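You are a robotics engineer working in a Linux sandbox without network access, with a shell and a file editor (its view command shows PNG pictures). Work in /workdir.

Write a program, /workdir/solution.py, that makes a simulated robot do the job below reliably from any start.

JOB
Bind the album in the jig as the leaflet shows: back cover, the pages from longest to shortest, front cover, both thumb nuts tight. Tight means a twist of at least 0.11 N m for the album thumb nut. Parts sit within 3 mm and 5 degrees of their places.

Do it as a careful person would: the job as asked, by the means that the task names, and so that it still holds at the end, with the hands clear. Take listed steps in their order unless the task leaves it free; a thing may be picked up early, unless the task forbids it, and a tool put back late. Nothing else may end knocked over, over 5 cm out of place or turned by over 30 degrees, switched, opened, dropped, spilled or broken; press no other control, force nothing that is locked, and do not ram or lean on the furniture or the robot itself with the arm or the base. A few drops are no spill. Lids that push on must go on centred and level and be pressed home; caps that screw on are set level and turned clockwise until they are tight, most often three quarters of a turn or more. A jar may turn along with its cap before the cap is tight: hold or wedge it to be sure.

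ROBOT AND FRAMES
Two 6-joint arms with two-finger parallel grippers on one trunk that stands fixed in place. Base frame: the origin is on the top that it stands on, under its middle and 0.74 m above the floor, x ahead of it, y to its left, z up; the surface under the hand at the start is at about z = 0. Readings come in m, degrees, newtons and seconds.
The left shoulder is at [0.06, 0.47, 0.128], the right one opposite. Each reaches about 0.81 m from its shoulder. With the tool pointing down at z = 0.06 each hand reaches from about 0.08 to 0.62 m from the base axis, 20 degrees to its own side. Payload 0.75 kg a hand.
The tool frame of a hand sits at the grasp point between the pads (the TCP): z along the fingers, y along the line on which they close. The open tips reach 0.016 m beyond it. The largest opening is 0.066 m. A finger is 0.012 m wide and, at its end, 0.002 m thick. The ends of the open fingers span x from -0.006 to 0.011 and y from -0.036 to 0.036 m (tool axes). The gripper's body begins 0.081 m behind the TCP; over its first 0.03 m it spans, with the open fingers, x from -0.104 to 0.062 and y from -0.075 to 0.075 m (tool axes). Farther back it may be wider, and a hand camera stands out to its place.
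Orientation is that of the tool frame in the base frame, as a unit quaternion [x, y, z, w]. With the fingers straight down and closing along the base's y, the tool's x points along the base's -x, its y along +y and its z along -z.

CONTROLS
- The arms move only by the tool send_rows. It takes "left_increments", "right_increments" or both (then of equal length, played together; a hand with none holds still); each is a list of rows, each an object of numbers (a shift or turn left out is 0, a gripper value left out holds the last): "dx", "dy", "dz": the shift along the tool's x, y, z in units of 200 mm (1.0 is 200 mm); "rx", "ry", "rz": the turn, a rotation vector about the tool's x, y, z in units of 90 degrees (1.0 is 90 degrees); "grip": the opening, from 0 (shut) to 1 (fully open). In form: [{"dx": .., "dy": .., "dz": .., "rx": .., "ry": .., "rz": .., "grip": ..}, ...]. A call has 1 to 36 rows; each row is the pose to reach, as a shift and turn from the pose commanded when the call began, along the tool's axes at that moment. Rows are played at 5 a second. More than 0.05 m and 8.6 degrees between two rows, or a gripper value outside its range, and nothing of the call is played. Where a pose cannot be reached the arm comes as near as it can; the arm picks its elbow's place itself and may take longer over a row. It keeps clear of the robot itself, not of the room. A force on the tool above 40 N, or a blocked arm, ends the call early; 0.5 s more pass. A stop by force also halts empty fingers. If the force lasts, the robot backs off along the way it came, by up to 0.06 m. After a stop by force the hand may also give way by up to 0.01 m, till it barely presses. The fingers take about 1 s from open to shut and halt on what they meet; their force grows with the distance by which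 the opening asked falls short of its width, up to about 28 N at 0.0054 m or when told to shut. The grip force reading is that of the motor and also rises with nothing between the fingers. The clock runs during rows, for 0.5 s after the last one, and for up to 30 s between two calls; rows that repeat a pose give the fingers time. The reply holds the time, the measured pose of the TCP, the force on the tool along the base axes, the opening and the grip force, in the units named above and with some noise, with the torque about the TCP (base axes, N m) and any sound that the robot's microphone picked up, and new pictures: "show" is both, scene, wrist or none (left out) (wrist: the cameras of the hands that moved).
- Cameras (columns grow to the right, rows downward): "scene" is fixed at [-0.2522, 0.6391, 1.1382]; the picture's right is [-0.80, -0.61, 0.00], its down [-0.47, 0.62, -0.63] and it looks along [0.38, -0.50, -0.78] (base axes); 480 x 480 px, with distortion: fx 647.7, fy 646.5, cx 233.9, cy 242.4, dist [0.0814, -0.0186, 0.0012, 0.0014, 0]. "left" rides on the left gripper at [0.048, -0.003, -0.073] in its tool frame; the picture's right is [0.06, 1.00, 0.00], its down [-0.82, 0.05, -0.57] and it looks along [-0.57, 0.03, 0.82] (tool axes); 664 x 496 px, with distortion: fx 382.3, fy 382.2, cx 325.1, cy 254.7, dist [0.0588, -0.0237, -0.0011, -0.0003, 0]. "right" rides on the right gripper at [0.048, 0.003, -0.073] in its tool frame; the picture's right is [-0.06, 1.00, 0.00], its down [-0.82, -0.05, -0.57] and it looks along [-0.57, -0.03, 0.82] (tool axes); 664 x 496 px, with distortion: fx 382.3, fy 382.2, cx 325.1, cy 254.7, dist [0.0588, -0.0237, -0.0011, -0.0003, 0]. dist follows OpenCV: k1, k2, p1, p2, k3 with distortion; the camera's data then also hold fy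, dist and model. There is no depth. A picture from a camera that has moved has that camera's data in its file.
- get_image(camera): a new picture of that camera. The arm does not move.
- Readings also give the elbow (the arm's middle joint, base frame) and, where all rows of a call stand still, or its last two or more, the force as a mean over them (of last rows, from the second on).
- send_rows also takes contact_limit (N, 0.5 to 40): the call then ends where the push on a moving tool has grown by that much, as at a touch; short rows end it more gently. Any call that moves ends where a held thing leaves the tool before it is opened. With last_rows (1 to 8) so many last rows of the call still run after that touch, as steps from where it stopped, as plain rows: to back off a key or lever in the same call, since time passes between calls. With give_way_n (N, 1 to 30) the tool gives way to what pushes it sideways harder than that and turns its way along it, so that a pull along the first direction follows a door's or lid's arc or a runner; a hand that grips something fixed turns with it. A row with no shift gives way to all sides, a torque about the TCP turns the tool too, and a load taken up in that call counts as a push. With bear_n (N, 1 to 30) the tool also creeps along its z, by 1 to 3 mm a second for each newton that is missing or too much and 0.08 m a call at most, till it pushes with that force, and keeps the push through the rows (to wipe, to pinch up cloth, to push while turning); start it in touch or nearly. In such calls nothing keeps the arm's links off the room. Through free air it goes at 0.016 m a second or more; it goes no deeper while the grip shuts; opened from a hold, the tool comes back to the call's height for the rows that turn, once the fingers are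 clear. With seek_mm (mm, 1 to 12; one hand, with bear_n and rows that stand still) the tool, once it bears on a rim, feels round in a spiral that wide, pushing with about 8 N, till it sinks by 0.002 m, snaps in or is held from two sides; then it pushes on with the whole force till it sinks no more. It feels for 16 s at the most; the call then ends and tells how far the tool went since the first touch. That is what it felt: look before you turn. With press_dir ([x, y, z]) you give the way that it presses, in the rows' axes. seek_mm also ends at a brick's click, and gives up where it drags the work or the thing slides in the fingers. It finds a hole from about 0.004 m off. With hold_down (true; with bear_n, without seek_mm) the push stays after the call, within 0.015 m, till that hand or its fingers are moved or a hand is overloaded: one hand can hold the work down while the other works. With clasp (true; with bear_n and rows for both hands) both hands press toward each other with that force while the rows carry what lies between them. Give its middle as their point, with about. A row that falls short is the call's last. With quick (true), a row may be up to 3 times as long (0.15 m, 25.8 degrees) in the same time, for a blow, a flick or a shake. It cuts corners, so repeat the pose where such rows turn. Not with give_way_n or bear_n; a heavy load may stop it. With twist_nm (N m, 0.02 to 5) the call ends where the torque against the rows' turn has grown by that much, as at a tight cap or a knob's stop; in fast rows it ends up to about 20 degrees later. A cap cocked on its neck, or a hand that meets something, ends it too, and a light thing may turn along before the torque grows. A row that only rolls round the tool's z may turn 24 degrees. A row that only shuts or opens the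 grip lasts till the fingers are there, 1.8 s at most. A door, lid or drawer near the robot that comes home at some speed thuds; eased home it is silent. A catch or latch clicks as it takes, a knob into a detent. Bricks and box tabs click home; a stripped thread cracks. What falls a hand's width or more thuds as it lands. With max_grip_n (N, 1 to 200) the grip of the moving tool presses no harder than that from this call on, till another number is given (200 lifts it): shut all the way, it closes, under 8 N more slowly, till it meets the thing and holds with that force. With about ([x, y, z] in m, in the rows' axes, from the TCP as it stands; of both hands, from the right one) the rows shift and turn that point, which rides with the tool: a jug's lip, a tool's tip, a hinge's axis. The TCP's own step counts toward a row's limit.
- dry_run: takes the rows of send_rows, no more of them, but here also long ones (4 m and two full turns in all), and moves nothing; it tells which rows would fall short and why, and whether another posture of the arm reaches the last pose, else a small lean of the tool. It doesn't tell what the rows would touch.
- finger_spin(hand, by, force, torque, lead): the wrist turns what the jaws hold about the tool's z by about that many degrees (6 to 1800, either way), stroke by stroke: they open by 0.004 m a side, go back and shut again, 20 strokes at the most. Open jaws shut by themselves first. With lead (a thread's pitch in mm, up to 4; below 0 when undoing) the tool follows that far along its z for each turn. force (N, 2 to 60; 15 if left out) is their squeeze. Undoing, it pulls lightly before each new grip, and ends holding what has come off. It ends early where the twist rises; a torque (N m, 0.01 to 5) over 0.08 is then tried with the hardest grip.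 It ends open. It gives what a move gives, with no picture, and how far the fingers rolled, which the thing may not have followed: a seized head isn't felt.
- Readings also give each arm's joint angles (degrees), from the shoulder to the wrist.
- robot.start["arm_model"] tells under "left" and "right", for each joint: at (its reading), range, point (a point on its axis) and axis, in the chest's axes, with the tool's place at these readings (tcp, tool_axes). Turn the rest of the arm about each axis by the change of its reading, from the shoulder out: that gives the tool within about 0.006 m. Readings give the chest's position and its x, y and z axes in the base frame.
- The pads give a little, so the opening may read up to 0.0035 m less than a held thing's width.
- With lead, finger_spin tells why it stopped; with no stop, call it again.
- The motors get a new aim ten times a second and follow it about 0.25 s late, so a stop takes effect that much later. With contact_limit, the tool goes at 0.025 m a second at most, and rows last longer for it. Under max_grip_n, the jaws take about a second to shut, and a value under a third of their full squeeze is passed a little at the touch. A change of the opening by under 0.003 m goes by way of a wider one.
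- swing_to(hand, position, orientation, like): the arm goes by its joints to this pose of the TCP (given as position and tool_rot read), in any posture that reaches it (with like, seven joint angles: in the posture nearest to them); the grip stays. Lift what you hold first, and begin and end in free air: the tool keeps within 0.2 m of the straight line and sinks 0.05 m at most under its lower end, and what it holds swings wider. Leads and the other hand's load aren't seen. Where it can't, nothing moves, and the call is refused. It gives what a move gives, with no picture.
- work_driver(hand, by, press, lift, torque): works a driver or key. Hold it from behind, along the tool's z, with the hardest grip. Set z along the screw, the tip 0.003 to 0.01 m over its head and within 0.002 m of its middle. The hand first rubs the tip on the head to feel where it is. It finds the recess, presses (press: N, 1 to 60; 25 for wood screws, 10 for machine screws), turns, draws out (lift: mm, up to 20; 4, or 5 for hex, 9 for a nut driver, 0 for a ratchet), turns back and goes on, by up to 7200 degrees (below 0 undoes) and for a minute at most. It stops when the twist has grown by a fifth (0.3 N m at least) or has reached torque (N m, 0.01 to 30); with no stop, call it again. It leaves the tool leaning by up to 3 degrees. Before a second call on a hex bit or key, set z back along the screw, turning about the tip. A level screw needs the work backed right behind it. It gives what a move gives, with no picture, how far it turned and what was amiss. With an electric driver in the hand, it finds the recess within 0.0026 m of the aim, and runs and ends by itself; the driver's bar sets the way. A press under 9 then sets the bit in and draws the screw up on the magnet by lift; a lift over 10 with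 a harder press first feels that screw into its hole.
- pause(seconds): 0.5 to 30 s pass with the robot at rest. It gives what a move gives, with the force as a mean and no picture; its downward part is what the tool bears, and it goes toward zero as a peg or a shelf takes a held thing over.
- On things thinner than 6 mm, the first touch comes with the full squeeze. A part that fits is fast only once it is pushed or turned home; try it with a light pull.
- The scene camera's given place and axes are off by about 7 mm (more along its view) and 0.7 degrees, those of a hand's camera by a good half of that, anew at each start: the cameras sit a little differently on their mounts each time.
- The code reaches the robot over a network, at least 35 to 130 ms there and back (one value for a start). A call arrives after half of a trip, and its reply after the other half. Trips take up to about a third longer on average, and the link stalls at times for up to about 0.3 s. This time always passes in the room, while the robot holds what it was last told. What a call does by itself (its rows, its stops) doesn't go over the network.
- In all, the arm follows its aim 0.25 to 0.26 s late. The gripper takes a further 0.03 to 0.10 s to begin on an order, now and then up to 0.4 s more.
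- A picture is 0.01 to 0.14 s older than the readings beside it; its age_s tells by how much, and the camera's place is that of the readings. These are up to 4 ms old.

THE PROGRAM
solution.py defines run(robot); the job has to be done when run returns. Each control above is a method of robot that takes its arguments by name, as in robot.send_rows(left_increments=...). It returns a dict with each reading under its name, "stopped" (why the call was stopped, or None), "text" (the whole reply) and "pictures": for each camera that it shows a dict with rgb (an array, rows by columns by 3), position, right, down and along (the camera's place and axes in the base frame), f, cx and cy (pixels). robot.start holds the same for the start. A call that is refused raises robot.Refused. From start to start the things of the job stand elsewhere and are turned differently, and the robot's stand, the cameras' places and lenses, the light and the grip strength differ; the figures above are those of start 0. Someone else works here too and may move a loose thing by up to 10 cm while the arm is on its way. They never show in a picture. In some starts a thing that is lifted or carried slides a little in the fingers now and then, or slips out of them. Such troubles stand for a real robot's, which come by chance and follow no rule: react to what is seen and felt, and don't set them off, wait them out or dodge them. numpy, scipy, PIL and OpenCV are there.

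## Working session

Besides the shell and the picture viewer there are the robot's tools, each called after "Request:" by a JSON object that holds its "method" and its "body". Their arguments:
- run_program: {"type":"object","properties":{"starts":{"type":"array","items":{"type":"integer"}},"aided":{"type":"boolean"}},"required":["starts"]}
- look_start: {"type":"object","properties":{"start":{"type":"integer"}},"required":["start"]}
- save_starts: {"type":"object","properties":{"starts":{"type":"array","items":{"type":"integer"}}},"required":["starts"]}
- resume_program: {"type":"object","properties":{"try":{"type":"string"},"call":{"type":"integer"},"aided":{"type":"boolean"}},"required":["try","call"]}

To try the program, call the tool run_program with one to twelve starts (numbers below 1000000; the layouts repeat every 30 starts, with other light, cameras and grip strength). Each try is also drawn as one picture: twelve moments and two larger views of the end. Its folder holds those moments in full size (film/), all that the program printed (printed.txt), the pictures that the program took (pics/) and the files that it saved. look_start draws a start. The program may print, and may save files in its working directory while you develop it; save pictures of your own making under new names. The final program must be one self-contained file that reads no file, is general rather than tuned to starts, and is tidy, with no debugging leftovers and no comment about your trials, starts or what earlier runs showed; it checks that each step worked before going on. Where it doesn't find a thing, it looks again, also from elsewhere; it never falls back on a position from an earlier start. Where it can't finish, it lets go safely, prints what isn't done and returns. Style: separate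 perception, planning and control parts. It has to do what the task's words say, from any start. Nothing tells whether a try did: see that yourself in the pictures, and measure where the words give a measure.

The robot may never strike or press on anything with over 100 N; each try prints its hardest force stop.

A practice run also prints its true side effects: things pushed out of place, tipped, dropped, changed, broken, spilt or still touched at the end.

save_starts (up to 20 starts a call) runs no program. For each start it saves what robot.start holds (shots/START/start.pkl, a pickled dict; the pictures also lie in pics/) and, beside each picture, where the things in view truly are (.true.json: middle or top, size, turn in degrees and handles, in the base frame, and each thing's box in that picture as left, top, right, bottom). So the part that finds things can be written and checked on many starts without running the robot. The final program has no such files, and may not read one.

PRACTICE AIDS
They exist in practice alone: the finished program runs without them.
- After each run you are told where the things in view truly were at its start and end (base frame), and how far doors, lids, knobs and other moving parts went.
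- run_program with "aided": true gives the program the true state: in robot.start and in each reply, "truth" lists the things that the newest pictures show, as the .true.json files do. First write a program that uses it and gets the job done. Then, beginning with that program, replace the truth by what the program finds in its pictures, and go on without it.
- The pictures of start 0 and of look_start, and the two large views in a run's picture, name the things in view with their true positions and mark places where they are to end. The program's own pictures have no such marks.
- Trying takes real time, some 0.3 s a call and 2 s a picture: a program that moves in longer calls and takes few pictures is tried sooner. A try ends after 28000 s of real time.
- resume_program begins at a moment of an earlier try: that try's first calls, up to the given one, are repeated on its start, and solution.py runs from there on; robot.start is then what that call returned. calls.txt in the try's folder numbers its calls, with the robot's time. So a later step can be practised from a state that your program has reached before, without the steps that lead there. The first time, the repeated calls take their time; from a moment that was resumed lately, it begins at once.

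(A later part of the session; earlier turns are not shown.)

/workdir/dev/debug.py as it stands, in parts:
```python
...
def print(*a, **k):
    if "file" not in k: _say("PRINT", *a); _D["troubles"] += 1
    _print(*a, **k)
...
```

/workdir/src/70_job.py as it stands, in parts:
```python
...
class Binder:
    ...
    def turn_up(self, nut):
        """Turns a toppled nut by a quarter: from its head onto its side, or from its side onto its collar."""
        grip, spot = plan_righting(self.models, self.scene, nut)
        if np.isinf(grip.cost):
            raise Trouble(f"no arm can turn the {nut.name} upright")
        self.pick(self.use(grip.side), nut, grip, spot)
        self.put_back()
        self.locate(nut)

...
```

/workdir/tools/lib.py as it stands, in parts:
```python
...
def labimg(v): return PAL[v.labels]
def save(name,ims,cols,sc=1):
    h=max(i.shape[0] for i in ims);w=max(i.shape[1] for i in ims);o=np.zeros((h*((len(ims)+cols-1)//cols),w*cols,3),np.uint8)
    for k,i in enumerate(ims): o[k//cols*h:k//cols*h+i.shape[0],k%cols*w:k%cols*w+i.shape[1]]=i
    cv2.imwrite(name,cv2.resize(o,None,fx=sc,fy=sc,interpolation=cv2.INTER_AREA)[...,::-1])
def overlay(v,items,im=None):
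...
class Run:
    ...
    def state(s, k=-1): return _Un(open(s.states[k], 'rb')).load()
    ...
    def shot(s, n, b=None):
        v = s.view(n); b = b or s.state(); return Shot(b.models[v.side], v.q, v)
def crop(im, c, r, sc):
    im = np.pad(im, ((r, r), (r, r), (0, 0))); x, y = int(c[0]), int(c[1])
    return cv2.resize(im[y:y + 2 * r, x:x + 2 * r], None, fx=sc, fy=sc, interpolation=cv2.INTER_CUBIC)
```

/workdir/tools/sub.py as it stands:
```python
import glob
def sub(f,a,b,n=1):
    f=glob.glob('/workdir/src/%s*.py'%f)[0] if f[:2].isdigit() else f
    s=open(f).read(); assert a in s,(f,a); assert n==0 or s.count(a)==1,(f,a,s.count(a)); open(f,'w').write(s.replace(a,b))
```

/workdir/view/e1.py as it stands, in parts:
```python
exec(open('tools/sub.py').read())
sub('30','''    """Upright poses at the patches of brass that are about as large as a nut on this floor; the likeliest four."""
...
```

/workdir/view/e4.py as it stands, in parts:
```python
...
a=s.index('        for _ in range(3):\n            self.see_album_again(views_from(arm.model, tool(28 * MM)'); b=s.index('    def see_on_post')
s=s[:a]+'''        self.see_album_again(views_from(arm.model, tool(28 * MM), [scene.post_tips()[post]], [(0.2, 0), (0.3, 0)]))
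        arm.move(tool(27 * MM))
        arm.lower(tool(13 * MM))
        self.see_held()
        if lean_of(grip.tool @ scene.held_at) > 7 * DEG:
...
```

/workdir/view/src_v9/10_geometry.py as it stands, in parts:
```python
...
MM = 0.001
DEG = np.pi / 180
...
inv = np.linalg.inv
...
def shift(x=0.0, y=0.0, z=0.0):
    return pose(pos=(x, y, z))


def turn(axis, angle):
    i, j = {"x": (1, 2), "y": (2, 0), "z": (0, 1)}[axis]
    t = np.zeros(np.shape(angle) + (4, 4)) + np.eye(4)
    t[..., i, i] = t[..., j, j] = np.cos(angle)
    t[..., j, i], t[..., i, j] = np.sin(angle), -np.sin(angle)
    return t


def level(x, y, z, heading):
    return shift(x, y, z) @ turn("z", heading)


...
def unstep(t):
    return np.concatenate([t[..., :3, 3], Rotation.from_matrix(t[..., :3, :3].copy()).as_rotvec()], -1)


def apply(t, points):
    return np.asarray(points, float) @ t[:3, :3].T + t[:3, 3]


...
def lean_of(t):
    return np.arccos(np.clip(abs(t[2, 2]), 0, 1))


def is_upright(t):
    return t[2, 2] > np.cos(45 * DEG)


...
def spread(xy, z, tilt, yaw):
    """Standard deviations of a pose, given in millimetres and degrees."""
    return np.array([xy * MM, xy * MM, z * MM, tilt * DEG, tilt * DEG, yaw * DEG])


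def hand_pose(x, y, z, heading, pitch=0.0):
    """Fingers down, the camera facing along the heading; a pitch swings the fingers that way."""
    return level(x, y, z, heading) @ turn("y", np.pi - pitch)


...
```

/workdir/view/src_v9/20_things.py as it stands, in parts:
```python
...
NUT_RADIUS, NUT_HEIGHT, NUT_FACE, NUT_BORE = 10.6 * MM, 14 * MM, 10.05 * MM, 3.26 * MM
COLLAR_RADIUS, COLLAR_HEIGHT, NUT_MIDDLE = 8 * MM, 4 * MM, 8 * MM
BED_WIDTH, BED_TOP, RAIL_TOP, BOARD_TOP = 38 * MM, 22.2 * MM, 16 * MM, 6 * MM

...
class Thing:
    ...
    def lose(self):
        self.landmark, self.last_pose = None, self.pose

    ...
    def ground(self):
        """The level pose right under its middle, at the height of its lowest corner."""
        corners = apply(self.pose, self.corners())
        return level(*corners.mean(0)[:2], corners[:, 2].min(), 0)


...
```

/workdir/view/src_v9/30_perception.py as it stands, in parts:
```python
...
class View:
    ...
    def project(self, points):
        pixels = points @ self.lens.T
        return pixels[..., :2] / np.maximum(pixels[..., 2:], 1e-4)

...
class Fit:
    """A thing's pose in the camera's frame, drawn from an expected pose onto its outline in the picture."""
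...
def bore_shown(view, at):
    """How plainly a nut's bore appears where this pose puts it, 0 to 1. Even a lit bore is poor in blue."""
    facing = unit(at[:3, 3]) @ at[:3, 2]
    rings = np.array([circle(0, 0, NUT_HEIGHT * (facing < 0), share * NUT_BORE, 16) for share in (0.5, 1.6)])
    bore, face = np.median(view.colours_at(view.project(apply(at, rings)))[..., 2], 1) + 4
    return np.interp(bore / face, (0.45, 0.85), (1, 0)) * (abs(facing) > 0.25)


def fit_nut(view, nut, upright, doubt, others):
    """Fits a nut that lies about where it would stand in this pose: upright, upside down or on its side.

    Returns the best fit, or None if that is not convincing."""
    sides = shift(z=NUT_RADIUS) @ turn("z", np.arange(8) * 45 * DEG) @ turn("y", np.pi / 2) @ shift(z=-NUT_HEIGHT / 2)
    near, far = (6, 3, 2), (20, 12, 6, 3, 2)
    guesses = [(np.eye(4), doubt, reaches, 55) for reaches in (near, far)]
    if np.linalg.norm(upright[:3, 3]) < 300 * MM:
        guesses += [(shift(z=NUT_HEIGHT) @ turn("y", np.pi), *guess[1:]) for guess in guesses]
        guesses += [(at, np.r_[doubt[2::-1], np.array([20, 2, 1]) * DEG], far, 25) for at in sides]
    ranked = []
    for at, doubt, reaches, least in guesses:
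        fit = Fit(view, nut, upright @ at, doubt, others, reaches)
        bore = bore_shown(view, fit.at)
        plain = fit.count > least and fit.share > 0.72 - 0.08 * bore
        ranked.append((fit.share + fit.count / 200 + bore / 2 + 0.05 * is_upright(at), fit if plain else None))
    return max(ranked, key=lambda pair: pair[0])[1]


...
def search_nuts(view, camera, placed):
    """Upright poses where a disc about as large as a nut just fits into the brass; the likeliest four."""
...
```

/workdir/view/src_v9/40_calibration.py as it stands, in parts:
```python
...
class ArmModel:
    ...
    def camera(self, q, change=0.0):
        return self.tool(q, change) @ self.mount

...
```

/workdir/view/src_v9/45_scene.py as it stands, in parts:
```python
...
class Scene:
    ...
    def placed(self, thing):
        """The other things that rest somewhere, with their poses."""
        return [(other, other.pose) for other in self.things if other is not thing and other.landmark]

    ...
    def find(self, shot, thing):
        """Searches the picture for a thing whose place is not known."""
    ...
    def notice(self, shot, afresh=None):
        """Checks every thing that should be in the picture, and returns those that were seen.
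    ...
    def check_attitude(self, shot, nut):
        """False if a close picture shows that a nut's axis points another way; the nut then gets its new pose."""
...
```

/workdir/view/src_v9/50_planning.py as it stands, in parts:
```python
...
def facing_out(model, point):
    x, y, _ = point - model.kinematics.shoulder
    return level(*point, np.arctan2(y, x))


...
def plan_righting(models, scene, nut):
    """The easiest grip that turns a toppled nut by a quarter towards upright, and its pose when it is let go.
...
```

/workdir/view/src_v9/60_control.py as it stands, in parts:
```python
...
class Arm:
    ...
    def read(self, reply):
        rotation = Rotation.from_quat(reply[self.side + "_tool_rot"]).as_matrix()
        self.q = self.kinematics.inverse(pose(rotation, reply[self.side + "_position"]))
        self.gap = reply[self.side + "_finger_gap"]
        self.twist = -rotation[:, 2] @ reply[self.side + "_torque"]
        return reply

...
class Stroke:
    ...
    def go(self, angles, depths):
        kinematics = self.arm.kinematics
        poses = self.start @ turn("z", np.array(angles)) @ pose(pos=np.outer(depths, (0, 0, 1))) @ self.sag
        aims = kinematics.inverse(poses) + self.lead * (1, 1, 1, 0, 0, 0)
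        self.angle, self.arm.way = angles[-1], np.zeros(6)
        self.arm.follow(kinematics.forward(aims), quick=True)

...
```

```bash
cd /workdir && cat tools/mont.py; cat tools/lib.py; ls runs/045_start124/pics | tail -26; cat tools/nutreg.py
```

```text
import sys
from PIL import Image, ImageDraw
out=sys.argv[1]; cols=int(sys.argv[2]); sc=float(sys.argv[3]); fs=sys.argv[4:]
ims=[Image.open(f).convert('RGB') for f in fs]
w=int(max(i.width for i in ims)*sc); h=int(max(i.height for i in ims)*sc)
im=Image.new('RGB',(w*cols,h*((len(ims)+cols-1)//cols)))
for k,(i,f) in enumerate(zip(ims,fs)):
    j=i.resize((int(i.width*sc),int(i.height*sc)),Image.LANCZOS)
    ImageDraw.Draw(j).text((3,3),f.split('/')[-1],fill=(255,255,0))
    im.paste(j,((k%cols)*w,(k//cols)*h))
im.save(out)
import os; os.environ['OMP_NUM_THREADS']=os.environ['OPENBLAS_NUM_THREADS']='1'
import glob,pickle,json,time
for _f in sorted(glob.glob('/workdir/src/*.py')): exec(compile(open(_f).read(),_f,'exec'))
np.set_printoptions(linewidth=200,suppress=True,precision=2)
def reading(r,h): return pose(Rotation.from_quat(r[h+'_tool_rot']).as_matrix(),r[h+'_position'])
def campose(p): return pose(Rotation.from_matrix(np.array([p['right'],p['down'],p['along']]).T).as_matrix(),p['position'])
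PAL=np.array([(110,110,110),(255,240,200),(110,60,30),(220,170,100),(140,50,180),(40,80,220),(30,160,60),(255,220,0),(255,120,0),(220,20,20),(0,0,0)],np.uint8)
def labimg(v): return PAL[v.labels]
def save(name,ims,cols,sc=1):
    h=max(i.shape[0] for i in ims);w=max(i.shape[1] for i in ims);o=np.zeros((h*((len(ims)+cols-1)//cols),w*cols,3),np.uint8)
    for k,i in enumerate(ims): o[k//cols*h:k//cols*h+i.shape[0],k%cols*w:k%cols*w+i.shape[1]]=i
    cv2.imwrite(name,cv2.resize(o,None,fx=sc,fy=sc,interpolation=cv2.INTER_AREA)[...,::-1])
def overlay(v,items,im=None):
    im=np.ascontiguousarray(v.rgb.astype(np.uint8)) if im is None else im
    for th,at,oth in items:
        P,px,n,m,sl=outline(v,th,at,oth)
        if not len(P): continue
        o,ok=find_edges(v,px,n,m,3);o/=sl
        for a,k,e in zip(px,ok,o): cv2.circle(im,tuple((a*16).round().astype(int)),20,(0,255,255) if k and abs(e)<1.5 else (255,0,255),-1,cv2.LINE_AA,4)
        if th.holes:
            for a in find_rims(v,th,at,oth,2)[1]: cv2.circle(im,tuple((a*16).round().astype(int)),14,(255,255,255),-1,cv2.LINE_AA,4)
    return im
import sys, types
class _Un(pickle.Unpickler):
    def find_class(s, m, n): return globals()[n] if m == 'sol' else super().find_class(m, n)
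class Run:
    def __init__(s, tag):
        s.R = glob.glob('/workdir/runs/%s*' % tag)[0]
        s.D = pickle.load(open(s.R + '/dbg.pkl', 'rb'))
        fs = sorted(glob.glob(s.R + '/pics/*.png'), key=lambda f: int(f.split('/')[-1].split('_')[0]))
        s.files = fs[-s.D['pics']:]
        s.states = sorted(glob.glob(s.R + '/state_*.pkl'))
    def state(s, k=-1): return _Un(open(s.states[k], 'rb')).load()
    def view(s, n):
        f = s.files[n - 1]; j = json.load(open(f[:-3] + 'json')); j['rgb'] = cv2.imread(f)[..., ::-1].copy(); j.setdefault('f', j.get('fx'))
        v = View(j); _, v.side, v.q, v.gap, v.wh, v.mount = [x for x in s.D['shots'] if x[0] == n][0]; v.sort_materials(v.wh, inv(v.mount), v.gap); return v
    def shot(s, n, b=None):
        v = s.view(n); b = b or s.state(); return Shot(b.models[v.side], v.q, v)
def crop(im, c, r, sc):
    im = np.pad(im, ((r, r), (r, r), (0, 0))); x, y = int(c[0]), int(c[1])
    return cv2.resize(im[y:y + 2 * r, x:x + 2 * r], None, fx=sc, fy=sc, interpolation=cv2.INTER_CUBIC)
493_right.json
493_right.png
496_right.json
496_right.png
507_right.json
507_right.png
515_right.json
515_right.png
519_left.json
519_left.png
525_right.json
525_right.png
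529_right.json
529_right.png
532_right.json
532_right.png
535_right.json
535_right.png
538_right.json
538_right.png
542_right.json
542_right.png
547_right.json
547_right.png
552_right.json
552_right.png
import sys,re
exec(open('/workdir/tools/lib.py').read())
from multiprocessing import Pool
def _p(t): return np.r_[t[:3, 3] / MM, np.degrees(np.arccos(t[2,2]))].round(0)
def one(R):
    tag=R.split('/')[-1]; 
    r=Run.__new__(Run); r.R=R; r.D=pickle.load(open(R+'/dbg.pkl','rb'))
    r.files=sorted(glob.glob(R+'/pics/*.png'), key=lambda f:int(f.split('/')[-1].split('_')[0]))[-r.D['pics']:]; r.states=sorted(glob.glob(R+'/state_*.pkl'))
    steps=[(int(m[1]),m[2]) for m in re.finditer(r'p(\d+)\] STEP (.*)',open(R+'/log.txt').read())]
    out=[]; hits=0; tried=0; b0=r.state(0); real=[n.pose[:3,3] for n in b0.scene.nuts if n.landmark]
    first_nut=[i for i,s in enumerate(steps) if 'nut' in s[1]][0]
    for n in list(range(1,11))+list(range(11,steps[first_nut][0],3))+list(range(steps[first_nut][0]+1,steps[first_nut][0]+4)):
        k=max([0]+[i for i,s in enumerate(steps) if s[0]<n])
        b=r.state(min(k,len(r.states)-1)); sc=b.scene; s=r.shot(n,b)
        if n>steps[first_nut][0]+1:
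            nut=sc.nuts[0]
            if nut.landmark and not sc.check_attitude(s,nut): out.append('%s pic %d attitude %s'%(tag,n,_p(nut.pose)))
            continue
        for nut in sc.nuts: nut.lose()
        for nut in sc.nuts:
            if sc.find(s,nut):
                d=min(np.linalg.norm(nut.pose[:3,3]-p) for p in real)
                if d>8*MM or lean_of(nut.pose)>10*DEG or not is_upright(nut.pose): out.append('%s pic %d %s off %.0f dist %.0f'%(tag,n,_p(nut.pose),d/MM,distance(s.camera(),nut.pose)/MM))
                elif n<=10: hits+=1
    return tag,hits,out
if __name__=='__main__':
    with Pool(os.cpu_count()) as p:
        res=p.map(one,[R for t in sys.argv[1:] for R in sorted(glob.glob('/workdir/runs/%s_*'%t))],1)
    print([h for _,h,_ in res])
    for _,_,o in res:
        for l in o: print(l)
```

```bash
cd /workdir && cat src/50_planning.py
```

```text
# ======================================================================================
# Planning: where each part goes, and which hand takes it how
# ======================================================================================

FINGERTIP = 16.8 * MM                           # beyond the TCP
TIPS_UNDER_SHEET = 4.3 * MM
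NUT_DEPTH = 21 * MM                             # from the TCP down to the held nut's underside
CARRY_HEIGHT = 80 * MM                          # of the lowest point of the hand and its load
VIEW_HEIGHT = 115 * MM
NUT_AHEAD = 0.5 * MM                            # along the tool's x: towards the middle of the pads
NUT_OPENING = 2 * NUT_RADIUS + 14 * MM
SWINGS = np.arange(-4, 4) * 45 * DEG
STROKE = 310 * DEG


def strain(model, *tools, reserve=1.0):
    """How near the poses together come to the limits of an arm; infinite where one leaves too little reserve."""
    kinematics, q = model.kinematics, model.readings_for(np.array(tools))
    room = np.minimum(q - kinematics.limits[0], kinematics.limits[1] - q).min(-1)
    bend = q[..., 2] * kinematics.sense[2] - kinematics.crook
    costs = np.maximum(0, 1 - room / (25 * DEG)) ** 2 + 4 * np.maximum(0, 1 - bend / (50 * DEG)) ** 2
    return np.where((room < 5 * DEG * reserve) | (bend < 16 * DEG * reserve), np.inf, costs).sum(0)


def lowest_tip(tool, gap):
    """The height of the lowest corner of the fingertips."""
    corners = np.array(box((-1 * MM, 11 * MM), (-gap / 2, gap / 2), [FINGERTIP]))
    return (tool[..., 2, :3] @ corners.T).min(-1) + tool[..., 2, 3]


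class Grip:
    """An arm and the pose of its fingers in the part's frame.

    A sheet is tipped by the lean while it is put down. A nut that stands on a face is taken with the swing."""

    def __init__(self, side, tool, cost, lean=0.0, swing=0.0):
        self.side, self.tool, self.cost, self.lean, self.swing = side, tool, cost, lean, swing


def resting(thing, model, swing=0.0):
    """A thing's pose as an arm is to take it: level if it nearly is, a nut swung round from facing out."""
    at = thing.pose
    if not thing.is_round:
        return flat(at, at[2, 3]) if lean_of(at) < 3 * DEG else at
    if lean_of(at) > 45 * DEG:
        return level(*at[:3, 3], np.arctan2(at[1, 2], at[0, 2])) @ turn("y", np.pi / 2)
    return facing_out(model, at[:3, 3]) @ turn("z", swing) @ turn("y", 0 if is_upright(at) else np.pi)


def facing_out(model, point):
    x, y, _ = point - model.kinematics.shoulder
    return level(*point, np.arctan2(y, x))


def sheet_place(scene, sheet, heading):
    """Where a sheet belongs: the back cover in the jig about this way round, the others with holes round the posts."""
    if sheet is scene.sheets[0]:
        jig = flat(scene.album.pose, sheet.seat)
        return jig @ turn("z", 0 if np.cos(heading_of(jig) - heading) > 0 else np.pi)
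    first, second = scene.post_tips()[:, :2]
    x, y = second - first
    return level(*(first + second) / 2, sheet.seat, np.arctan2(y, x)) @ shift(*-binding_points(sheet).mean(0))


def tipped(place, lean):
    """The place, tipped about the line of the holes."""
    return place @ shift(y=HOLES_FROM_MIDDLE) @ turn("x", lean) @ shift(y=-HOLES_FROM_MIDDLE)


def entry_height(sheet):
    """The height at which a sheet on its way down meets the posts' tips or the jig's corners."""
    return BED_TOP + (POST_TOP if sheet.holes else 5 * MM)


def release_height(sheet, tool, lean):
    """How low a tipped sheet can go: onto the jig's bed, or till the fingers that hold it are near the album."""
    tip = tipped(np.eye(4), lean)
    if not sheet.holes:
        return sheet.seat - min(0, apply(tip, (0, -BED_WIDTH / 2, 0))[2])
    return sheet.seat + 1.5 * MM - min(lowest_tip(tip @ tool, SHEET_WIDTH), apply(tip, sheet.corners())[:, 2].min())


def heights_under(scene, thing, tools, points):
    """Where some points of a hand are in each of these poses, and how high the other things reach there."""
    others = [(other, other.pose) for other in scene.things
              if other is not thing and (other.landmark or other is scene.album)]
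    points = points @ np.swapaxes(tools[..., :3, :3], -1, -2) + tools[..., None, :3, 3]
    return points, 1 - cast(others, points * (1, 1, 0) + UP, -UP)[0]


def plan_sheet(models, scene, sheet, place):
    """The easiest grip with which one arm can take a sheet across its width and lower it at the place."""
    flip, along, pitch = np.array(list(product((0, np.pi), np.arange(-18, 19, 9) * MM, np.arange(-20, 26, 5) * DEG))).T
    tools = pose(pos=np.outer(along, (1, 0, 0))) @ turn("z", flip) @ turn("y", np.pi - pitch)
    tools = tools @ shift(z=TIPS_UNDER_SHEET - FINGERTIP)
    tools[:, 2, 3] -= lowest_tip(tools, SHEET_WIDTH) + TIPS_UNDER_SHEET
    awkward = (pitch / (15 * DEG)) ** 2 + ((along - binding_points(sheet)[:, 0].mean() / 3) / (25 * MM)) ** 2
    sweep = np.array(box(np.arange(-12, 21, 4), (-39, -35, -31, 31, 35, 39), [FINGERTIP / MM])) * MM
    tips, tops = heights_under(scene, sheet, sheet.pose @ tools, sweep)
    awkward += (np.maximum(0, tops - tips[..., 2]).max(-1) / (5 * MM)) ** 2
    grips = []
    for lean in np.array([0, 5, -5, 10, -10, 15, -15]) * DEG:
        low = tipped(place, lean)
        high = raised(low, CARRY_HEIGHT + 5 * MM - place[2, 3])
        unthreaded = max(0, release_height(sheet, tools[0], lean) + 4 * MM - entry_height(sheet))
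        for side, model in models.items():
            start = resting(sheet, model)
            costs = strain(model, *[at @ tools for at in (high, low, start, raised(start, 70 * MM))]) + awkward
            costs += (lean / (6 * DEG)) ** 2 + (unthreaded / MM) ** 2
            grips.append(Grip(side, tools[costs.argmin()], costs.min(), lean))
    return min(grips, key=lambda grip: grip.cost)


def crowding(models, scene, nut, tools):
    """Infinite where a hand that is open for a nut would touch other things, a board's rails or the robot; else 0."""
    fingers = np.vstack([finger_outline(NUT_OPENING, side) for side in (-1, 1)])
    body = np.array(box(np.linspace(-104, 62, 7), np.linspace(-75, 75, 7), [-81]) + [(70, 0, -65)]) * MM
    points, tops = heights_under(scene, nut, tools, np.vstack([fingers, body]))
    tops[..., len(fingers):] = np.maximum(tops[..., len(fingers):] + NUT_HEIGHT, RAIL_TOP)
    for foot, radius in [(np.zeros(3), 50 * MM)] + [(model.kinematics.shoulder, 90 * MM) for model in models.values()]:
        tops[np.linalg.norm((points - foot)[..., :2], axis=-1) < radius] = np.inf
    return np.where((points[..., 2] > tops + 2 * MM).all(-1), 0, np.inf)


def picking_costs(models, scene, nut, side, tools):
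    """For each grip on a nut, the cost of taking it from the best side, and the swing to that side."""
    starts = np.array([resting(nut, models[side], swing) for swing in SWINGS])[:, None] @ tools
    costs = strain(models[side], starts, starts @ shift(z=-80 * MM)) + crowding(models, scene, nut, starts)
    costs += (SWINGS[:, None] / (45 * DEG)) ** 2
    return costs.min(0), SWINGS[costs.argmin(0)]


def plan_nut(models, scene, nut, place):
    """The easiest grip with which one arm can take an upright nut and set it down at the place, turned any way."""
    pitches = np.arange(-15, 31, 5) * DEG
    tools = np.array([hand_pose(0, 0, NUT_DEPTH - FINGERTIP + lead / 2, 0, pitch) @ shift(x=-lead, z=-FINGERTIP)
                      for pitch, lead in zip(pitches, 8 * MM * np.maximum(0, np.sin(pitches)))])
    grips = []
    for side, model in models.items():
        costs, swings = picking_costs(models, scene, nut, side, tools)
        ends = facing_out(model, place[:3, 3]) @ tools
        costs += strain(model, ends, raised(ends, CARRY_HEIGHT - place[2, 3])) + (pitches / (15 * DEG)) ** 2
        grips.append(Grip(side, tools[costs.argmin()], costs.min(), swing=swings[costs.argmin()]))
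    return min(grips, key=lambda grip: grip.cost)


def plan_righting(models, scene, nut):
    """The easiest grip that turns a toppled nut by a quarter towards upright, and its pose when it is let go.

    The hand pitches from one side to the other; the nut falls the last bit by itself."""
    tilt, shorts = (np.pi / 2, (10, 20, 30)) if lean_of(nut.pose) > 45 * DEG else (np.pi, (5, 10, 15))
    head = shift(z=(COLLAR_HEIGHT + NUT_HEIGHT) / 2)
    flip, pitch = np.array(list(product((0, np.pi), np.arange(-40, 46, 5) * DEG))).T
    tools = head @ turn("y", -tilt) @ turn("z", flip) @ turn("y", np.pi - pitch) @ shift(-2 * MM, 0, -13.5 * MM)
    spots = [nut.ground()] + ([] if nut.home is None else [flat(nut.home, nut.home[2, 3])])
    plans = []
    for side, model in models.items():
        taking, swings = picking_costs(models, scene, nut, side, tools)
        for spot, short in product(spots, np.array(shorts) * DEG):
            places = raised(spot, 11.5 * MM) @ turn("z", SWINGS) @ turn("y", tilt - np.pi / 2 + short) @ inv(head)
            ends = places[:, None] @ tools
            costs = taking + strain(model, ends, raised(ends, 70 * MM)) + (pitch / (30 * DEG)) ** 2
            costs += (np.arccos(-ends[..., 2, 2]) / (30 * DEG)) ** 2 + (short / (15 * DEG)) ** 2
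            costs += np.inf if scene.over_album(spot) else 2 * (spot is not spots[-1])
            costs[np.isfinite(costs)] += crowding(models, scene, nut, ends[np.isfinite(costs)])
            k, j = np.unravel_index(costs.argmin(), costs.shape)
            plans.append((Grip(side, tools[j], costs[k, j], swing=swings[j]), places[k]))
    return min(plans, key=lambda plan: plan[0].cost)


def plan_post(models, scene, nut):
    """The number of the free post that suits a nut best, while the other nut gets the other one."""
    tips = scene.post_tips()
    free = [k for k in (0, 1) if k not in scene.on_post.values()]
    others = [other for other in scene.nuts if other is not nut and other.landmark and len(free) == 2]
    return min(free, key=lambda k: sum(min(plan_nut(models, scene, one, shift(*tips[post])).cost, 100)
                                       for one, post in zip([nut] + others, (k, 1 - k))))


def screwing_pose(model, point):
    """Fingers straight down round a nut that stands at this point, the wrist turned back for a stroke."""
    return facing_out(model, point) @ hand_pose(0, 0, NUT_DEPTH + 1.5 * MM, STROKE / 2) @ shift(x=-NUT_AHEAD)


def screwing_side(models, tip):
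    """The arm that reaches best to screw a nut down on the post with this tip, and its strain."""
    tools = {side: screwing_pose(model, tip) for side, model in models.items()}
    return min((strain(models[side], raised(tool, -10 * MM), raised(tool, 22 * MM)), side)
               for side, tool in tools.items())[::-1]


def free_turn(nut):
    """How far a nut on its post can be turned before it may meet the cover."""
    return (nut.pose[2, 3] - nut.seat - 1.2 * MM) / THREAD_PITCH * 2 * np.pi


def plan_album(models, scene):
    """The album's heading: flush end to the left as in the leaflet, if the arms can work well that way."""
    def cost(heading):
        first = flat(scene.album.pose) @ turn("z", heading - heading_of(scene.album.pose))
        posts = binding_points(scene.sheets[0])
        costs = [screwing_side(models, apply(first, (x, y, BED_TOP + POST_TOP)))[1] for x, y in posts]
        for sheet in scene.sheets:
            if sheet.landmark:
                place = first @ shift(*(posts - binding_points(sheet))[0], sheet.seat)
                costs.append(plan_sheet(models, scene, sheet, place).cost / 4)
        return np.minimum(costs, 100).sum() + 3 * np.sin(heading)

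    return min((heading_of(scene.album.pose) + flip for flip in (0, np.pi)), key=cost)


def views_from(model, tool, points, slopes):
    """Poses in reach, level with a tool pose, that show a point in one of these directions; the nearest first.

    A direction is given by its slopes against the fingers: ahead of the camera, and aside."""
    camera = (tool @ model.mount)[:3, 3]
    poses = []
    for point, (ahead, aside) in product(points, slopes):
        ray = tool[:3, :3] @ (-ahead, aside, 1)
        poses.append(shift(*(point - camera - ray * (point - camera)[2] / ray[2])) @ tool)
    poses.sort(key=lambda other: distance(other, tool))
    poses = [tool + share * (other - tool) for share in (1, 0.7, 0.4) for other in poses]
    return [other for other in poses if np.isfinite(strain(model, other))] + [tool]


def mirrored(side, x, y, z, heading, pitch):
    """A hand's pose that is given for the left arm, in metres and degrees."""
    s = 1 if side == "left" else -1
    return hand_pose(x, s * y, z, s * heading * DEG, pitch * DEG)


def survey_poses(side):
    """Views over an arm's half of the table, with the wrist in many postures."""
    return [mirrored(side, *view) for view in (
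        (0.19, 0.36, 0.23, 0, -12), (0.18, 0.17, 0.23, 0, -12), (0.28, 0.10, 0.19, -90, -5),
        (0.27, 0.16, 0.16, 60, -10), (0.28, 0.38, 0.19, 25, -15))]


def search_poses(models, near):
    """Pairs of an arm and a pose to look from: round the point where a thing was last, then over the whole table."""
    pairs = []
    for side in sorted(models, key=lambda side: np.linalg.norm(models[side].kinematics.shoulder - near)):
        model = models[side]
        for swing, back, height in ((0, 0.06, 0.17), (-50, 0.05, 0.14), (50, 0.05, 0.14)):
            ground = flat(facing_out(model, near)) @ turn("z", swing * DEG)
            pairs.append((side, ground @ hand_pose(-back, 0, height, 0)))
    rows = [(0.3, y) for y in (0.04, 0.2, 0.36, 0.52)] + [(0.16, y) for y in (0.6, 0.3, 0.15, 0.0)]
    pairs += [(side, mirrored(side, x, y, 0.2, 0, -12)) for side in dict(pairs) for x, y in rows]
    return [(side, tool) for side, tool in pairs if np.isfinite(strain(models[side], tool))]


def parking_pose(side):
    return mirrored(side, 0.28, 0.47, 0.2, 0, 0)
```

```bash
cd /workdir && cat > /tmp/a.py <<'E'
exec(open('/workdir/tools/lib.py').read())
r=Run('045_start124'); b=r.state(-1)
ims=[];labs=[]
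for n in range(85,97):
    s=r.shot(n,b); v=s.view
    c=v.project(apply(inv(s.camera()),np.array([160,-214,14])*MM))
    d=np.linalg.norm(s.camera()[:3,3]-np.array([160,-214,14])*MM)
    print(n,c,d)
    if not(0<c[0]<664 and 0<c[1]<496): continue
    im=crop(v.rgb.astype(np.uint8),c,65,2); cv2.putText(im,str(n),(3,14),0,0.5,(255,0,0))
    ims.append(im); ims.append(crop(labimg(v),c,65,2))
save('/workdir/view/a.png',ims,6)
E
python3 /tmp/a.py
```

```text
85 [360.68 162.09] 0.12179428953572298
86 [365.26 177.7 ] 0.1163288582201769
87 [353.46 189.28] 0.2527671670818526
88 [307.14 114.82] 0.18312313896112153
89 [321.8  108.65] 0.18531222590260535
90 [325.19 183.39] 0.2530774047087878
91 [328.94 110.81] 0.18205321565560084
92 [  -464.78 -11799.35] 0.2915823081377243
93 [334.32 140.38] 0.16079473818632167
94 [326.33 115.83] 0.18321826136256616
95 [337.19 103.  ] 0.18537021300008663
96 [357.48 118.42] 0.19412316908787144
```

View /workdir/view/a.png

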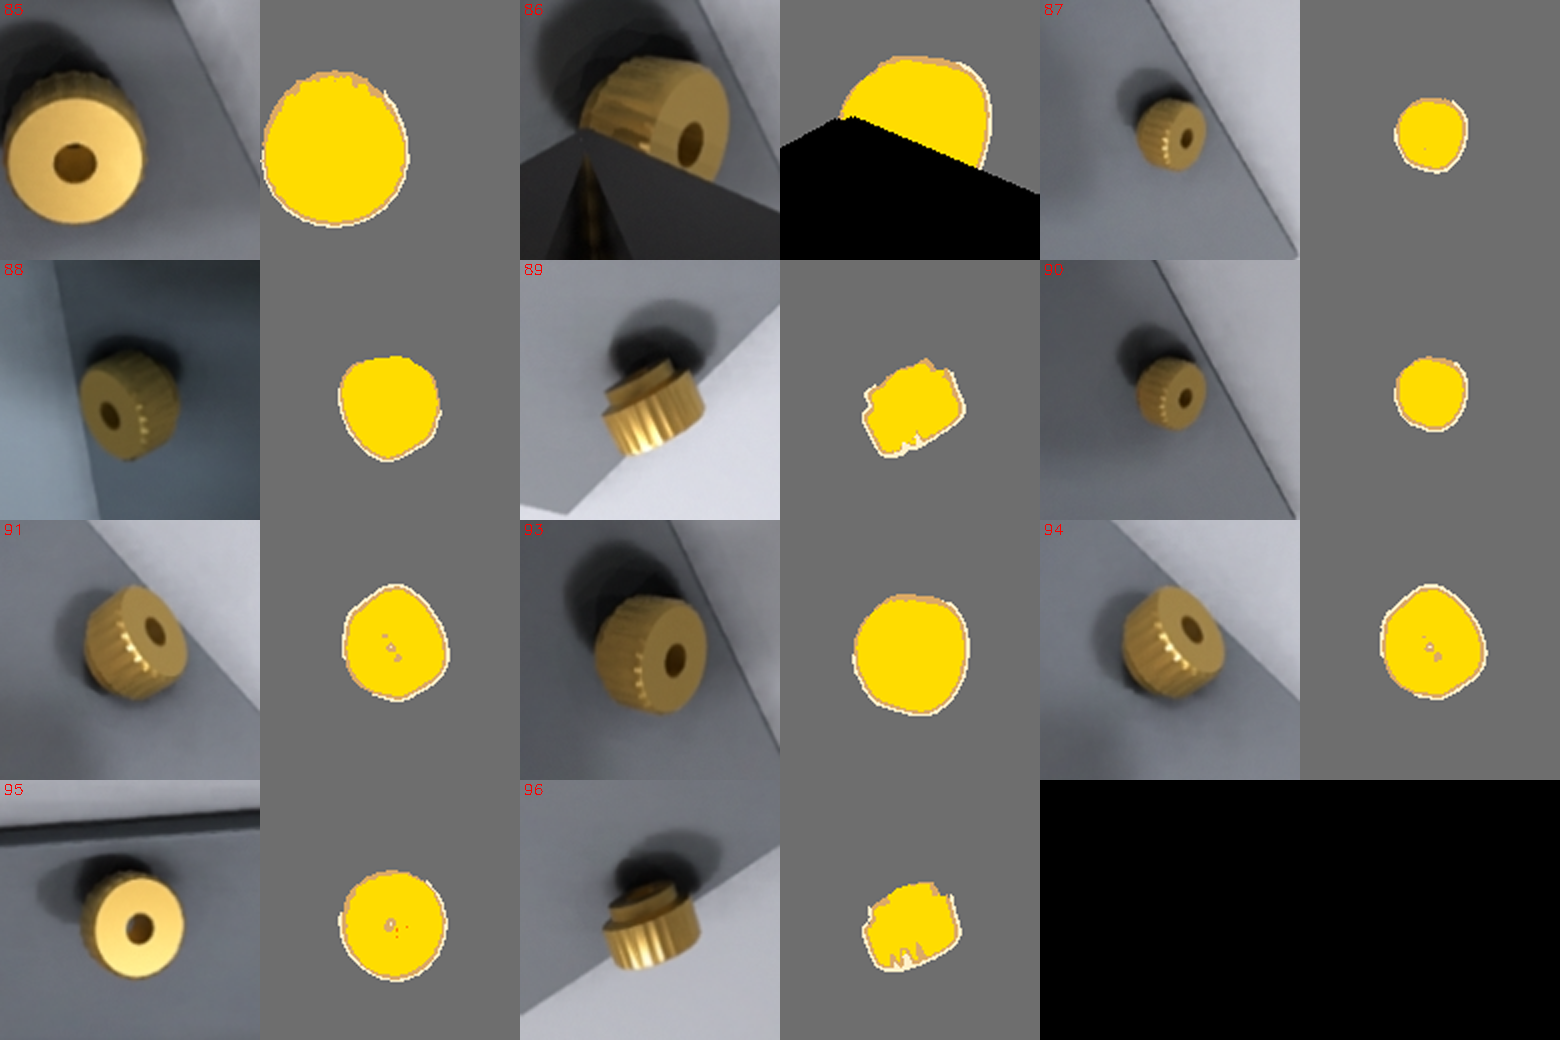

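```bash
cd /workdir && python3 - <<'E'
exec(open('tools/sub.py').read())
sub('20','''BED_WIDTH, BED_TOP''','''NUT_TILTS = (np.arctan2(COLLAR_HEIGHT, NUT_RADIUS - COLLAR_RADIUS), np.pi / 2)      # at which a toppled nut rests
BED_WIDTH, BED_TOP''')
sub('30','''    """Fits a nut that lies about where it would stand in this pose: upright, upside down or on its side.

    Returns the best fit, or None if that is not convincing."""
    sides = shift(z=NUT_RADIUS) @ turn("z", np.arange(8) * 45 * DEG) @ turn("y", np.pi / 2) @ shift(z=-NUT_HEIGHT / 2)
''','''    """Fits a nut that lies about where it would stand in this pose: upright, upside down, aslant or on its side.

    Returns the best fit, or None if that is not convincing."""
    headings, tilts = np.array(list(product(np.arange(8) * 45 * DEG, NUT_TILTS))).T
    sides = shift(z=NUT_RADIUS) @ turn("z", headings) @ turn("y", tilts) @ shift(z=-NUT_HEIGHT / 2)
''')
E
cat > /tmp/a.py <<'E'
exec(open('/workdir/tools/lib.py').read())
r=Run('045_start124')
def d(t): return np.r_[(t@shift(z=8*MM))[:3,3]/MM, np.degrees(np.arccos(t[2,2])), np.degrees(np.arctan2(t[1,2],t[0,2]))].round(1)
ims=[]
for n in range(86,97):
    b=r.state(-1); sc=b.scene; nut=sc.nuts[0]; nut.lose()
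    s=r.shot(n,b); t=time.time()
    ok=sc.find(s,nut); print(n,ok and d(nut.pose),round(time.time()-t,1), ok and sc.check_attitude(s,nut))
E
python3 /tmp/a.py; nproc
```

```text
86 [ 159.4 -214.9   18.2   49.6  160.1] 0.6 True
87 [ 159.9 -214.7   18.    50.7  161.8] 0.6 True
88 [ 159.8 -214.1   17.5   50.4  161.3] 0.5 True
89 False 0.5 False
90 [ 159.7 -214.6   17.1   51.   161.9] 0.5 True
91 [ 159.2 -213.9   17.5   49.9  161.2] 0.5 True
92 False 0.0 False
93 [ 159.9 -214.4   17.5   49.9  160.8] 0.6 True
94 [ 159.3 -214.1   17.8   49.9  161.5] 0.6 True
95 [ 161.2 -214.    16.6   50.2  162.1] 0.6 True
96 False 0.5 False
2
```

```bash
cd /workdir && cat > /tmp/a.py <<'E'
exec(open('/workdir/tools/lib.py').read())
r=Run('045_start124')
def d(t): return np.r_[(t@shift(z=8*MM))[:3,3]/MM, np.degrees(np.arccos(t[2,2])), np.degrees(np.arctan2(t[1,2],t[0,2]))].round(1)
ims=[]
T=shift(.1597,-.2144,.0175)@turn('z',161*DEG)@turn('y',49*DEG)@shift(z=-8*MM)
for n in (88,89,91,93,94,95,96):
    b=r.state(-1); sc=b.scene; nut=sc.nuts[0]; nut.lose()
    s=r.shot(n,b); v=s.view
    f=Fit(v,nut,inv(s.camera())@T,spread(3,3,15,1),(),(6,3,2,2))
    print(n,d(s.camera()@f.at),f.share,f.count,bore_shown(v,f.at), [d(x[1]) for x in search_nuts(v,s.camera(),sc.placed(nut))])
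    c=v.project(apply(f.at,(0,0,8*MM)))
    ims.append(crop(overlay(v,[(nut,f.at,[])]),c,40,4))
save('/workdir/view/a.png',ims,4)
E
python3 /tmp/a.py
```

```text
88 [ 159.6 -213.6   18.    48.9  159. ] 0.7878787878787878 78 1.0 [array([ 160.1, -217.9,   14. ,    0. ,    0. ])]
89 [ 159.8 -213.3   18.3   42.7  160.9] 0.88 44 0.0 [array([ 157.2, -211.1,   14. ,    0. ,    0. ])]
91 [ 159.2 -214.    17.1   49.6  161. ] 0.9 99 1.0 [array([ 159.2, -215. ,   14. ,    0. ,    0. ])]
93 [ 159.9 -214.3   17.3   49.7  160.6] 0.9215686274509803 94 1.0 [array([ 160.2, -213.8,   14. ,    0. ,    0. ])]
94 [ 159.2 -214.2   17.4   49.6  161.4] 0.9090909090909091 100 1.0 [array([ 159.1, -215.2,   14. ,    0. ,    0. ])]
95 [ 160.  -214.2   17.2   48.9  160.5] 0.8932038834951457 92 1.0 [array([ 163.6, -213.4,   14. ,    0. ,    0. ])]
96 [ 160.1 -213.5   18.    47.5  161.2] 0.7 35 0.0 [array([ 155.9, -211.4,   14. ,    0. ,    0. ])]
```

View /workdir/view/a.png

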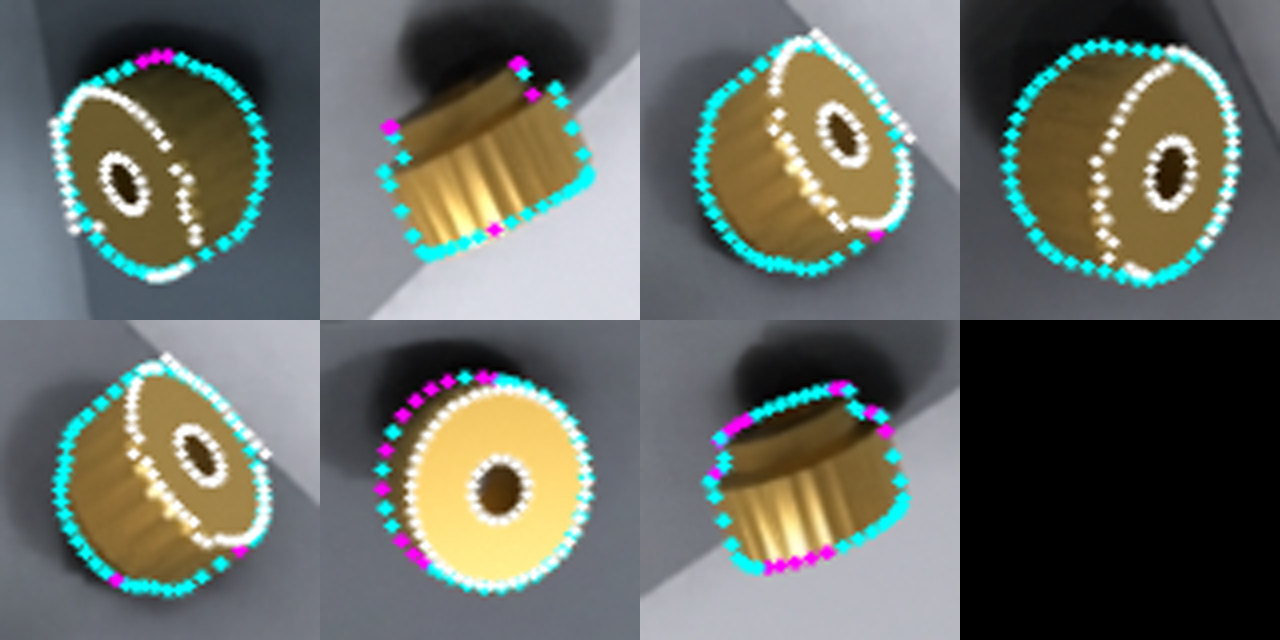

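```bash
cd /workdir && python3 - <<'E'
exec(open('tools/sub.py').read())
sub('20','''NUT_TILTS = (np.arctan2(COLLAR_HEIGHT, NUT_RADIUS - COLLAR_RADIUS), np.pi / 2)      # at which a toppled nut rests
''','''NUT_TILTS = (50 * DEG, 90 * DEG)        # of a nut that rests on the edges of collar and head, or on its side
''')
sub('10','''    return t[2, 2] > np.cos(45 * DEG)''','''    return t[2, 2] > np.cos(36 * DEG)''')
sub('50','''def resting(thing, model, swing=0.0):''','''def rest_tilt(at):
    """The tilt at which a nut in about this pose would rest on level ground."""
    tilt = np.arccos(np.clip(at[2, 2], -1, 1))
    return 0.0 if is_upright(at) else min(NUT_TILTS + (np.pi,), key=lambda rest: abs(rest - tilt))


def resting(thing, model, swing=0.0):''')
sub('50','''    if lean_of(at) > 45 * DEG:
        return level(*at[:3, 3], np.arctan2(at[1, 2], at[0, 2])) @ turn("y", np.pi / 2)
    return facing_out(model, at[:3, 3]) @ turn("z", swing) @ turn("y", 0 if is_upright(at) else np.pi)
''','''    tilt = rest_tilt(at)
    if tilt in NUT_TILTS:
        return level(*at[:3, 3], np.arctan2(at[1, 2], at[0, 2])) @ turn("y", tilt)
    return facing_out(model, at[:3, 3]) @ turn("z", swing) @ turn("y", tilt)
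''')
sub('50','''    """The easiest grip that turns a toppled nut by a quarter towards upright, and its pose when it is let go.
''','''    """The easiest grip that turns a toppled nut by up to a quarter towards upright, and its pose when it is let go.
''')
sub('50','''    tilt, shorts = (np.pi / 2, (10, 20, 30)) if lean_of(nut.pose) > 45 * DEG else (np.pi, (5, 10, 15))
''','''    tilt = rest_tilt(nut.pose)
    goal, shorts = (0.0, (10, 20, 30)) if tilt in NUT_TILTS else (np.pi / 2, (5, 10, 15))
''')
sub('50','''turn("y", tilt - np.pi / 2 + short)''','''turn("y", goal + short)''')
sub('70','''        """Turns a toppled nut by a quarter: from its head onto its side, or from its side onto its collar."""''','''        """Turns a toppled nut from its head onto its side, or from its side or a slant onto its collar."""''')
E
grep -n "is_upright\|45 \* DEG" src/*.py; cat dev/topple.py; cat dev/drop3.py
cat > /tmp/a.py <<'E'
exec(open('/workdir/tools/lib.py').read())
r=Run('045_start124')
def d(t): return np.r_[(t@shift(z=8*MM))[:3,3]/MM, np.degrees(np.arccos(t[2,2])), np.degrees(np.arctan2(t[1,2],t[0,2]))].round(1)
for n in range(86,97):
    b=r.state(-1); sc=b.scene; nut=sc.nuts[0]; nut.lose()
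    s=r.shot(n,b); t=time.time()
    ok=sc.find(s,nut); print(n,ok and d(nut.pose),round(time.time()-t,1), ok and sc.check_attitude(s,nut))
    if n==87:
        g,sp=plan_righting(b.models,sc,nut); print(g.side,g.cost,unstep(inv(hand_pose(0,0,0,0))@g.tool)/spread(1,1,1,1),d(sp))
        for m in range(88,97):
            s=r.shot(m,b); print('   ',m,sc.check_attitude(s,nut),nut in sc.notice(s),d(nut.pose))
E
python3 /tmp/a.py
```

```text
src/10_geometry.py:78:def is_upright(t):
src/30_perception.py:274:    headings, tilts = np.array(list(product(np.arange(8) * 45 * DEG, NUT_TILTS))).T
src/30_perception.py:286:        ranked.append((fit.share + fit.count / 200 + bore / 2 + 0.05 * is_upright(at), fit if plain else None))
src/45_scene.py:146:            if fit.share > 0.65 and fit.count >= (45 if thing.is_round and is_upright(at) else 25):
src/45_scene.py:201:        if nut.landmark and is_upright(nut.pose):
src/50_planning.py:14:SWINGS = np.arange(-4, 4) * 45 * DEG
src/50_planning.py:45:    return 0.0 if is_upright(at) else min(NUT_TILTS + (np.pi,), key=lambda rest: abs(rest - tilt))
src/50_planning.py:138:    costs += (SWINGS[:, None] / (45 * DEG)) ** 2
src/70_job.py:257:            if is_upright(nut.pose) and scene.post_under(nut) is None:
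src/70_job.py:260:                if not is_upright(nut.pose):
src/70_job.py:262:            if not is_upright(nut.pose):


_LIMITS = (1500, 14)
def _topple(b, nut):
    s = b.scene; head = shift(z=9 * MM)
    b.locate(nut)
    side = "left" if nut.pose[1, 3] > 0 else "right"
    arm = b.use(side)
    arm.travel(flat(facing_out(arm.model, nut.pose[:3, 3])) @ hand_pose(-0.02, 0, 0.1, 0)); b.see(nut, [arm.look()])
    home = nut.home; nut.home = None
    nut.landmark.pose = nut.pose @ head @ turn("y", np.pi) @ inv(head)
    grip, end = plan_righting(b.models, s, nut)
    end = end @ grip.tool; _say("TOPPLE", nut.name, grip.side, grip.cost)
    arm = b.use(grip.side)
    tool = resting(nut, arm.model, grip.swing) @ grip.tool
    s.sightings = [x for x in s.sightings if x.landmark is not nut.landmark]
    nut.lose(); nut.home = home
    arm.travel(tool @ shift(z=-90 * MM)); arm.set_opening(NUT_OPENING); arm.move(tool @ shift(z=-30 * MM), 20 * MM); arm.line_up(raised(tool, 14 * MM), 1.5 * MM); arm.lower(tool)
    arm.set_opening(0); arm.rise(0.09); arm.move(raised(end, 70 * MM)); arm.move(raised(end, 20 * MM), 20 * MM); arm.lower(raised(end, 1 * MM)); arm.withdraw(NUT_OPENING)
    b.locate(nut); _say("TOPPLED", nut.name, _p(nut.pose), "z axis", nut.pose[:3, 2])
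def _right(b, nut):
    b.locate(nut)
    for _ in range(2):
        if not is_upright(nut.pose):
            b.turn_up(nut); _say("TURNED", nut.name, _p(nut.pose), "z axis", nut.pose[:3, 2])
    if not is_upright(nut.pose): raise Trouble("not upright")
def _bind(b):
    b.persist(b.survey); _dump(b)
    b.scene.post_under = lambda nut: None
    for nut, times in zip(b.scene.nuts * 2, (1, 2, 2, 1)):
        if nut.home is None and nut.landmark: nut.home = flat(nut.pose, nut.pose[2, 3])
        for k in range(times): b.persist(_topple, b, nut)
        _say("RIGHTED" if b.persist(_right, b, nut) else "FAILED")
    b.persist(b.finish)
Binder.bind = _bind

_LIMITS = (2600, 22)
_dropped = []
_again = Binder.see_album_again
def _drop(b, tools):
    part, arm = b.scene.held, b.holder
    if part.is_round and _dropped.count(part.name) < 1:
        _dropped.append(part.name)
        rng = np.random.default_rng(int(abs(b.scene.sheets[0].home[1, 3]) * 1e6) + len(_dropped))
        spot = apply(b.scene.album.pose, np.array([rng.uniform(0.035, 0.105), rng.uniform(-0.015, 0.015), 0]))
        mid = tools[0].copy(); mid[:2, 3] += spot[:2] - (mid @ b.scene.held_at)[:2, 3]
        b.carry(mid); b.holder.move(raised(mid, -15 * MM)); _say("DROP", part.name, _p(arm.tool() @ b.scene.held_at))
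        arm.set_opening(NUT_OPENING); arm.rise(VIEW_HEIGHT); arm.set_opening(0)
        raise Trouble("dropped on purpose")
    _again(b, tools)
Binder.see_album_again = _drop
86 [ 159.4 -214.7   17.7   49.4  160.1] 0.6 True
87 [ 159.9 -214.8   18.1   50.4  161.5] 0.6 True
right 1.3333333333333335 [   8.48   -0.    -19.69   46.59   -0.   -173.87] [ 169.1 -215.1   16.2   10.  -113.2]
    88 True True [ 159.8 -214.3   17.7   49.3  159.5]
    89 True True [ 159.9 -213.7   17.5   48.3  159.4]
    90 True True [ 159.8 -214.    17.6   47.1  159.3]
    91 True True [ 159.7 -213.8   17.4   48.6  160.3]
    92 True False [ 159.7 -213.8   17.3   48.7  160.4]
    93 True True [ 159.8 -213.9   17.2   49.   160.4]
    94 True True [ 159.7 -213.9   17.2   49.2  160.8]
    95 True True [ 159.7 -213.9   17.1   49.2  160.8]
    96 True True [ 159.7 -213.8   17.    49.1  160.8]
88 [ 159.6 -213.8   17.9   49.7  159.3] 0.6 True
89 [ 157.5 -210.6   16.1   45.4  163.7] 0.6 True
90 [ 159.6 -214.8   17.5   49.2  160.7] 0.6 True
91 [ 159.2 -214.    17.3   49.8  161. ] 0.6 True
92 False 0.0 False
93 [ 159.9 -214.2   17.    49.4  160.5] 0.6 True
94 [ 159.3 -214.2   17.5   49.7  161.5] 0.6 True
95 [ 160.1 -214.2   17.1   48.9  160.7] 0.6 True
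96 False 0.5 False
```

```bash
cd /workdir && time python3 tools/nutreg.py 045 2>&1 | tail -30
```

```text
[6, 7, 6, 7, 5, 5, 5, 9, 6, 6, 7, 7]
045_start126 pic 35 [ 204. -283.    9.    0.] off 9 dist 372
045_start127 pic 7 [145. 240.  11.   0.] off 10 dist 310
real	0m53.361s
user	1m38.897s
sys	0m0.633s
```

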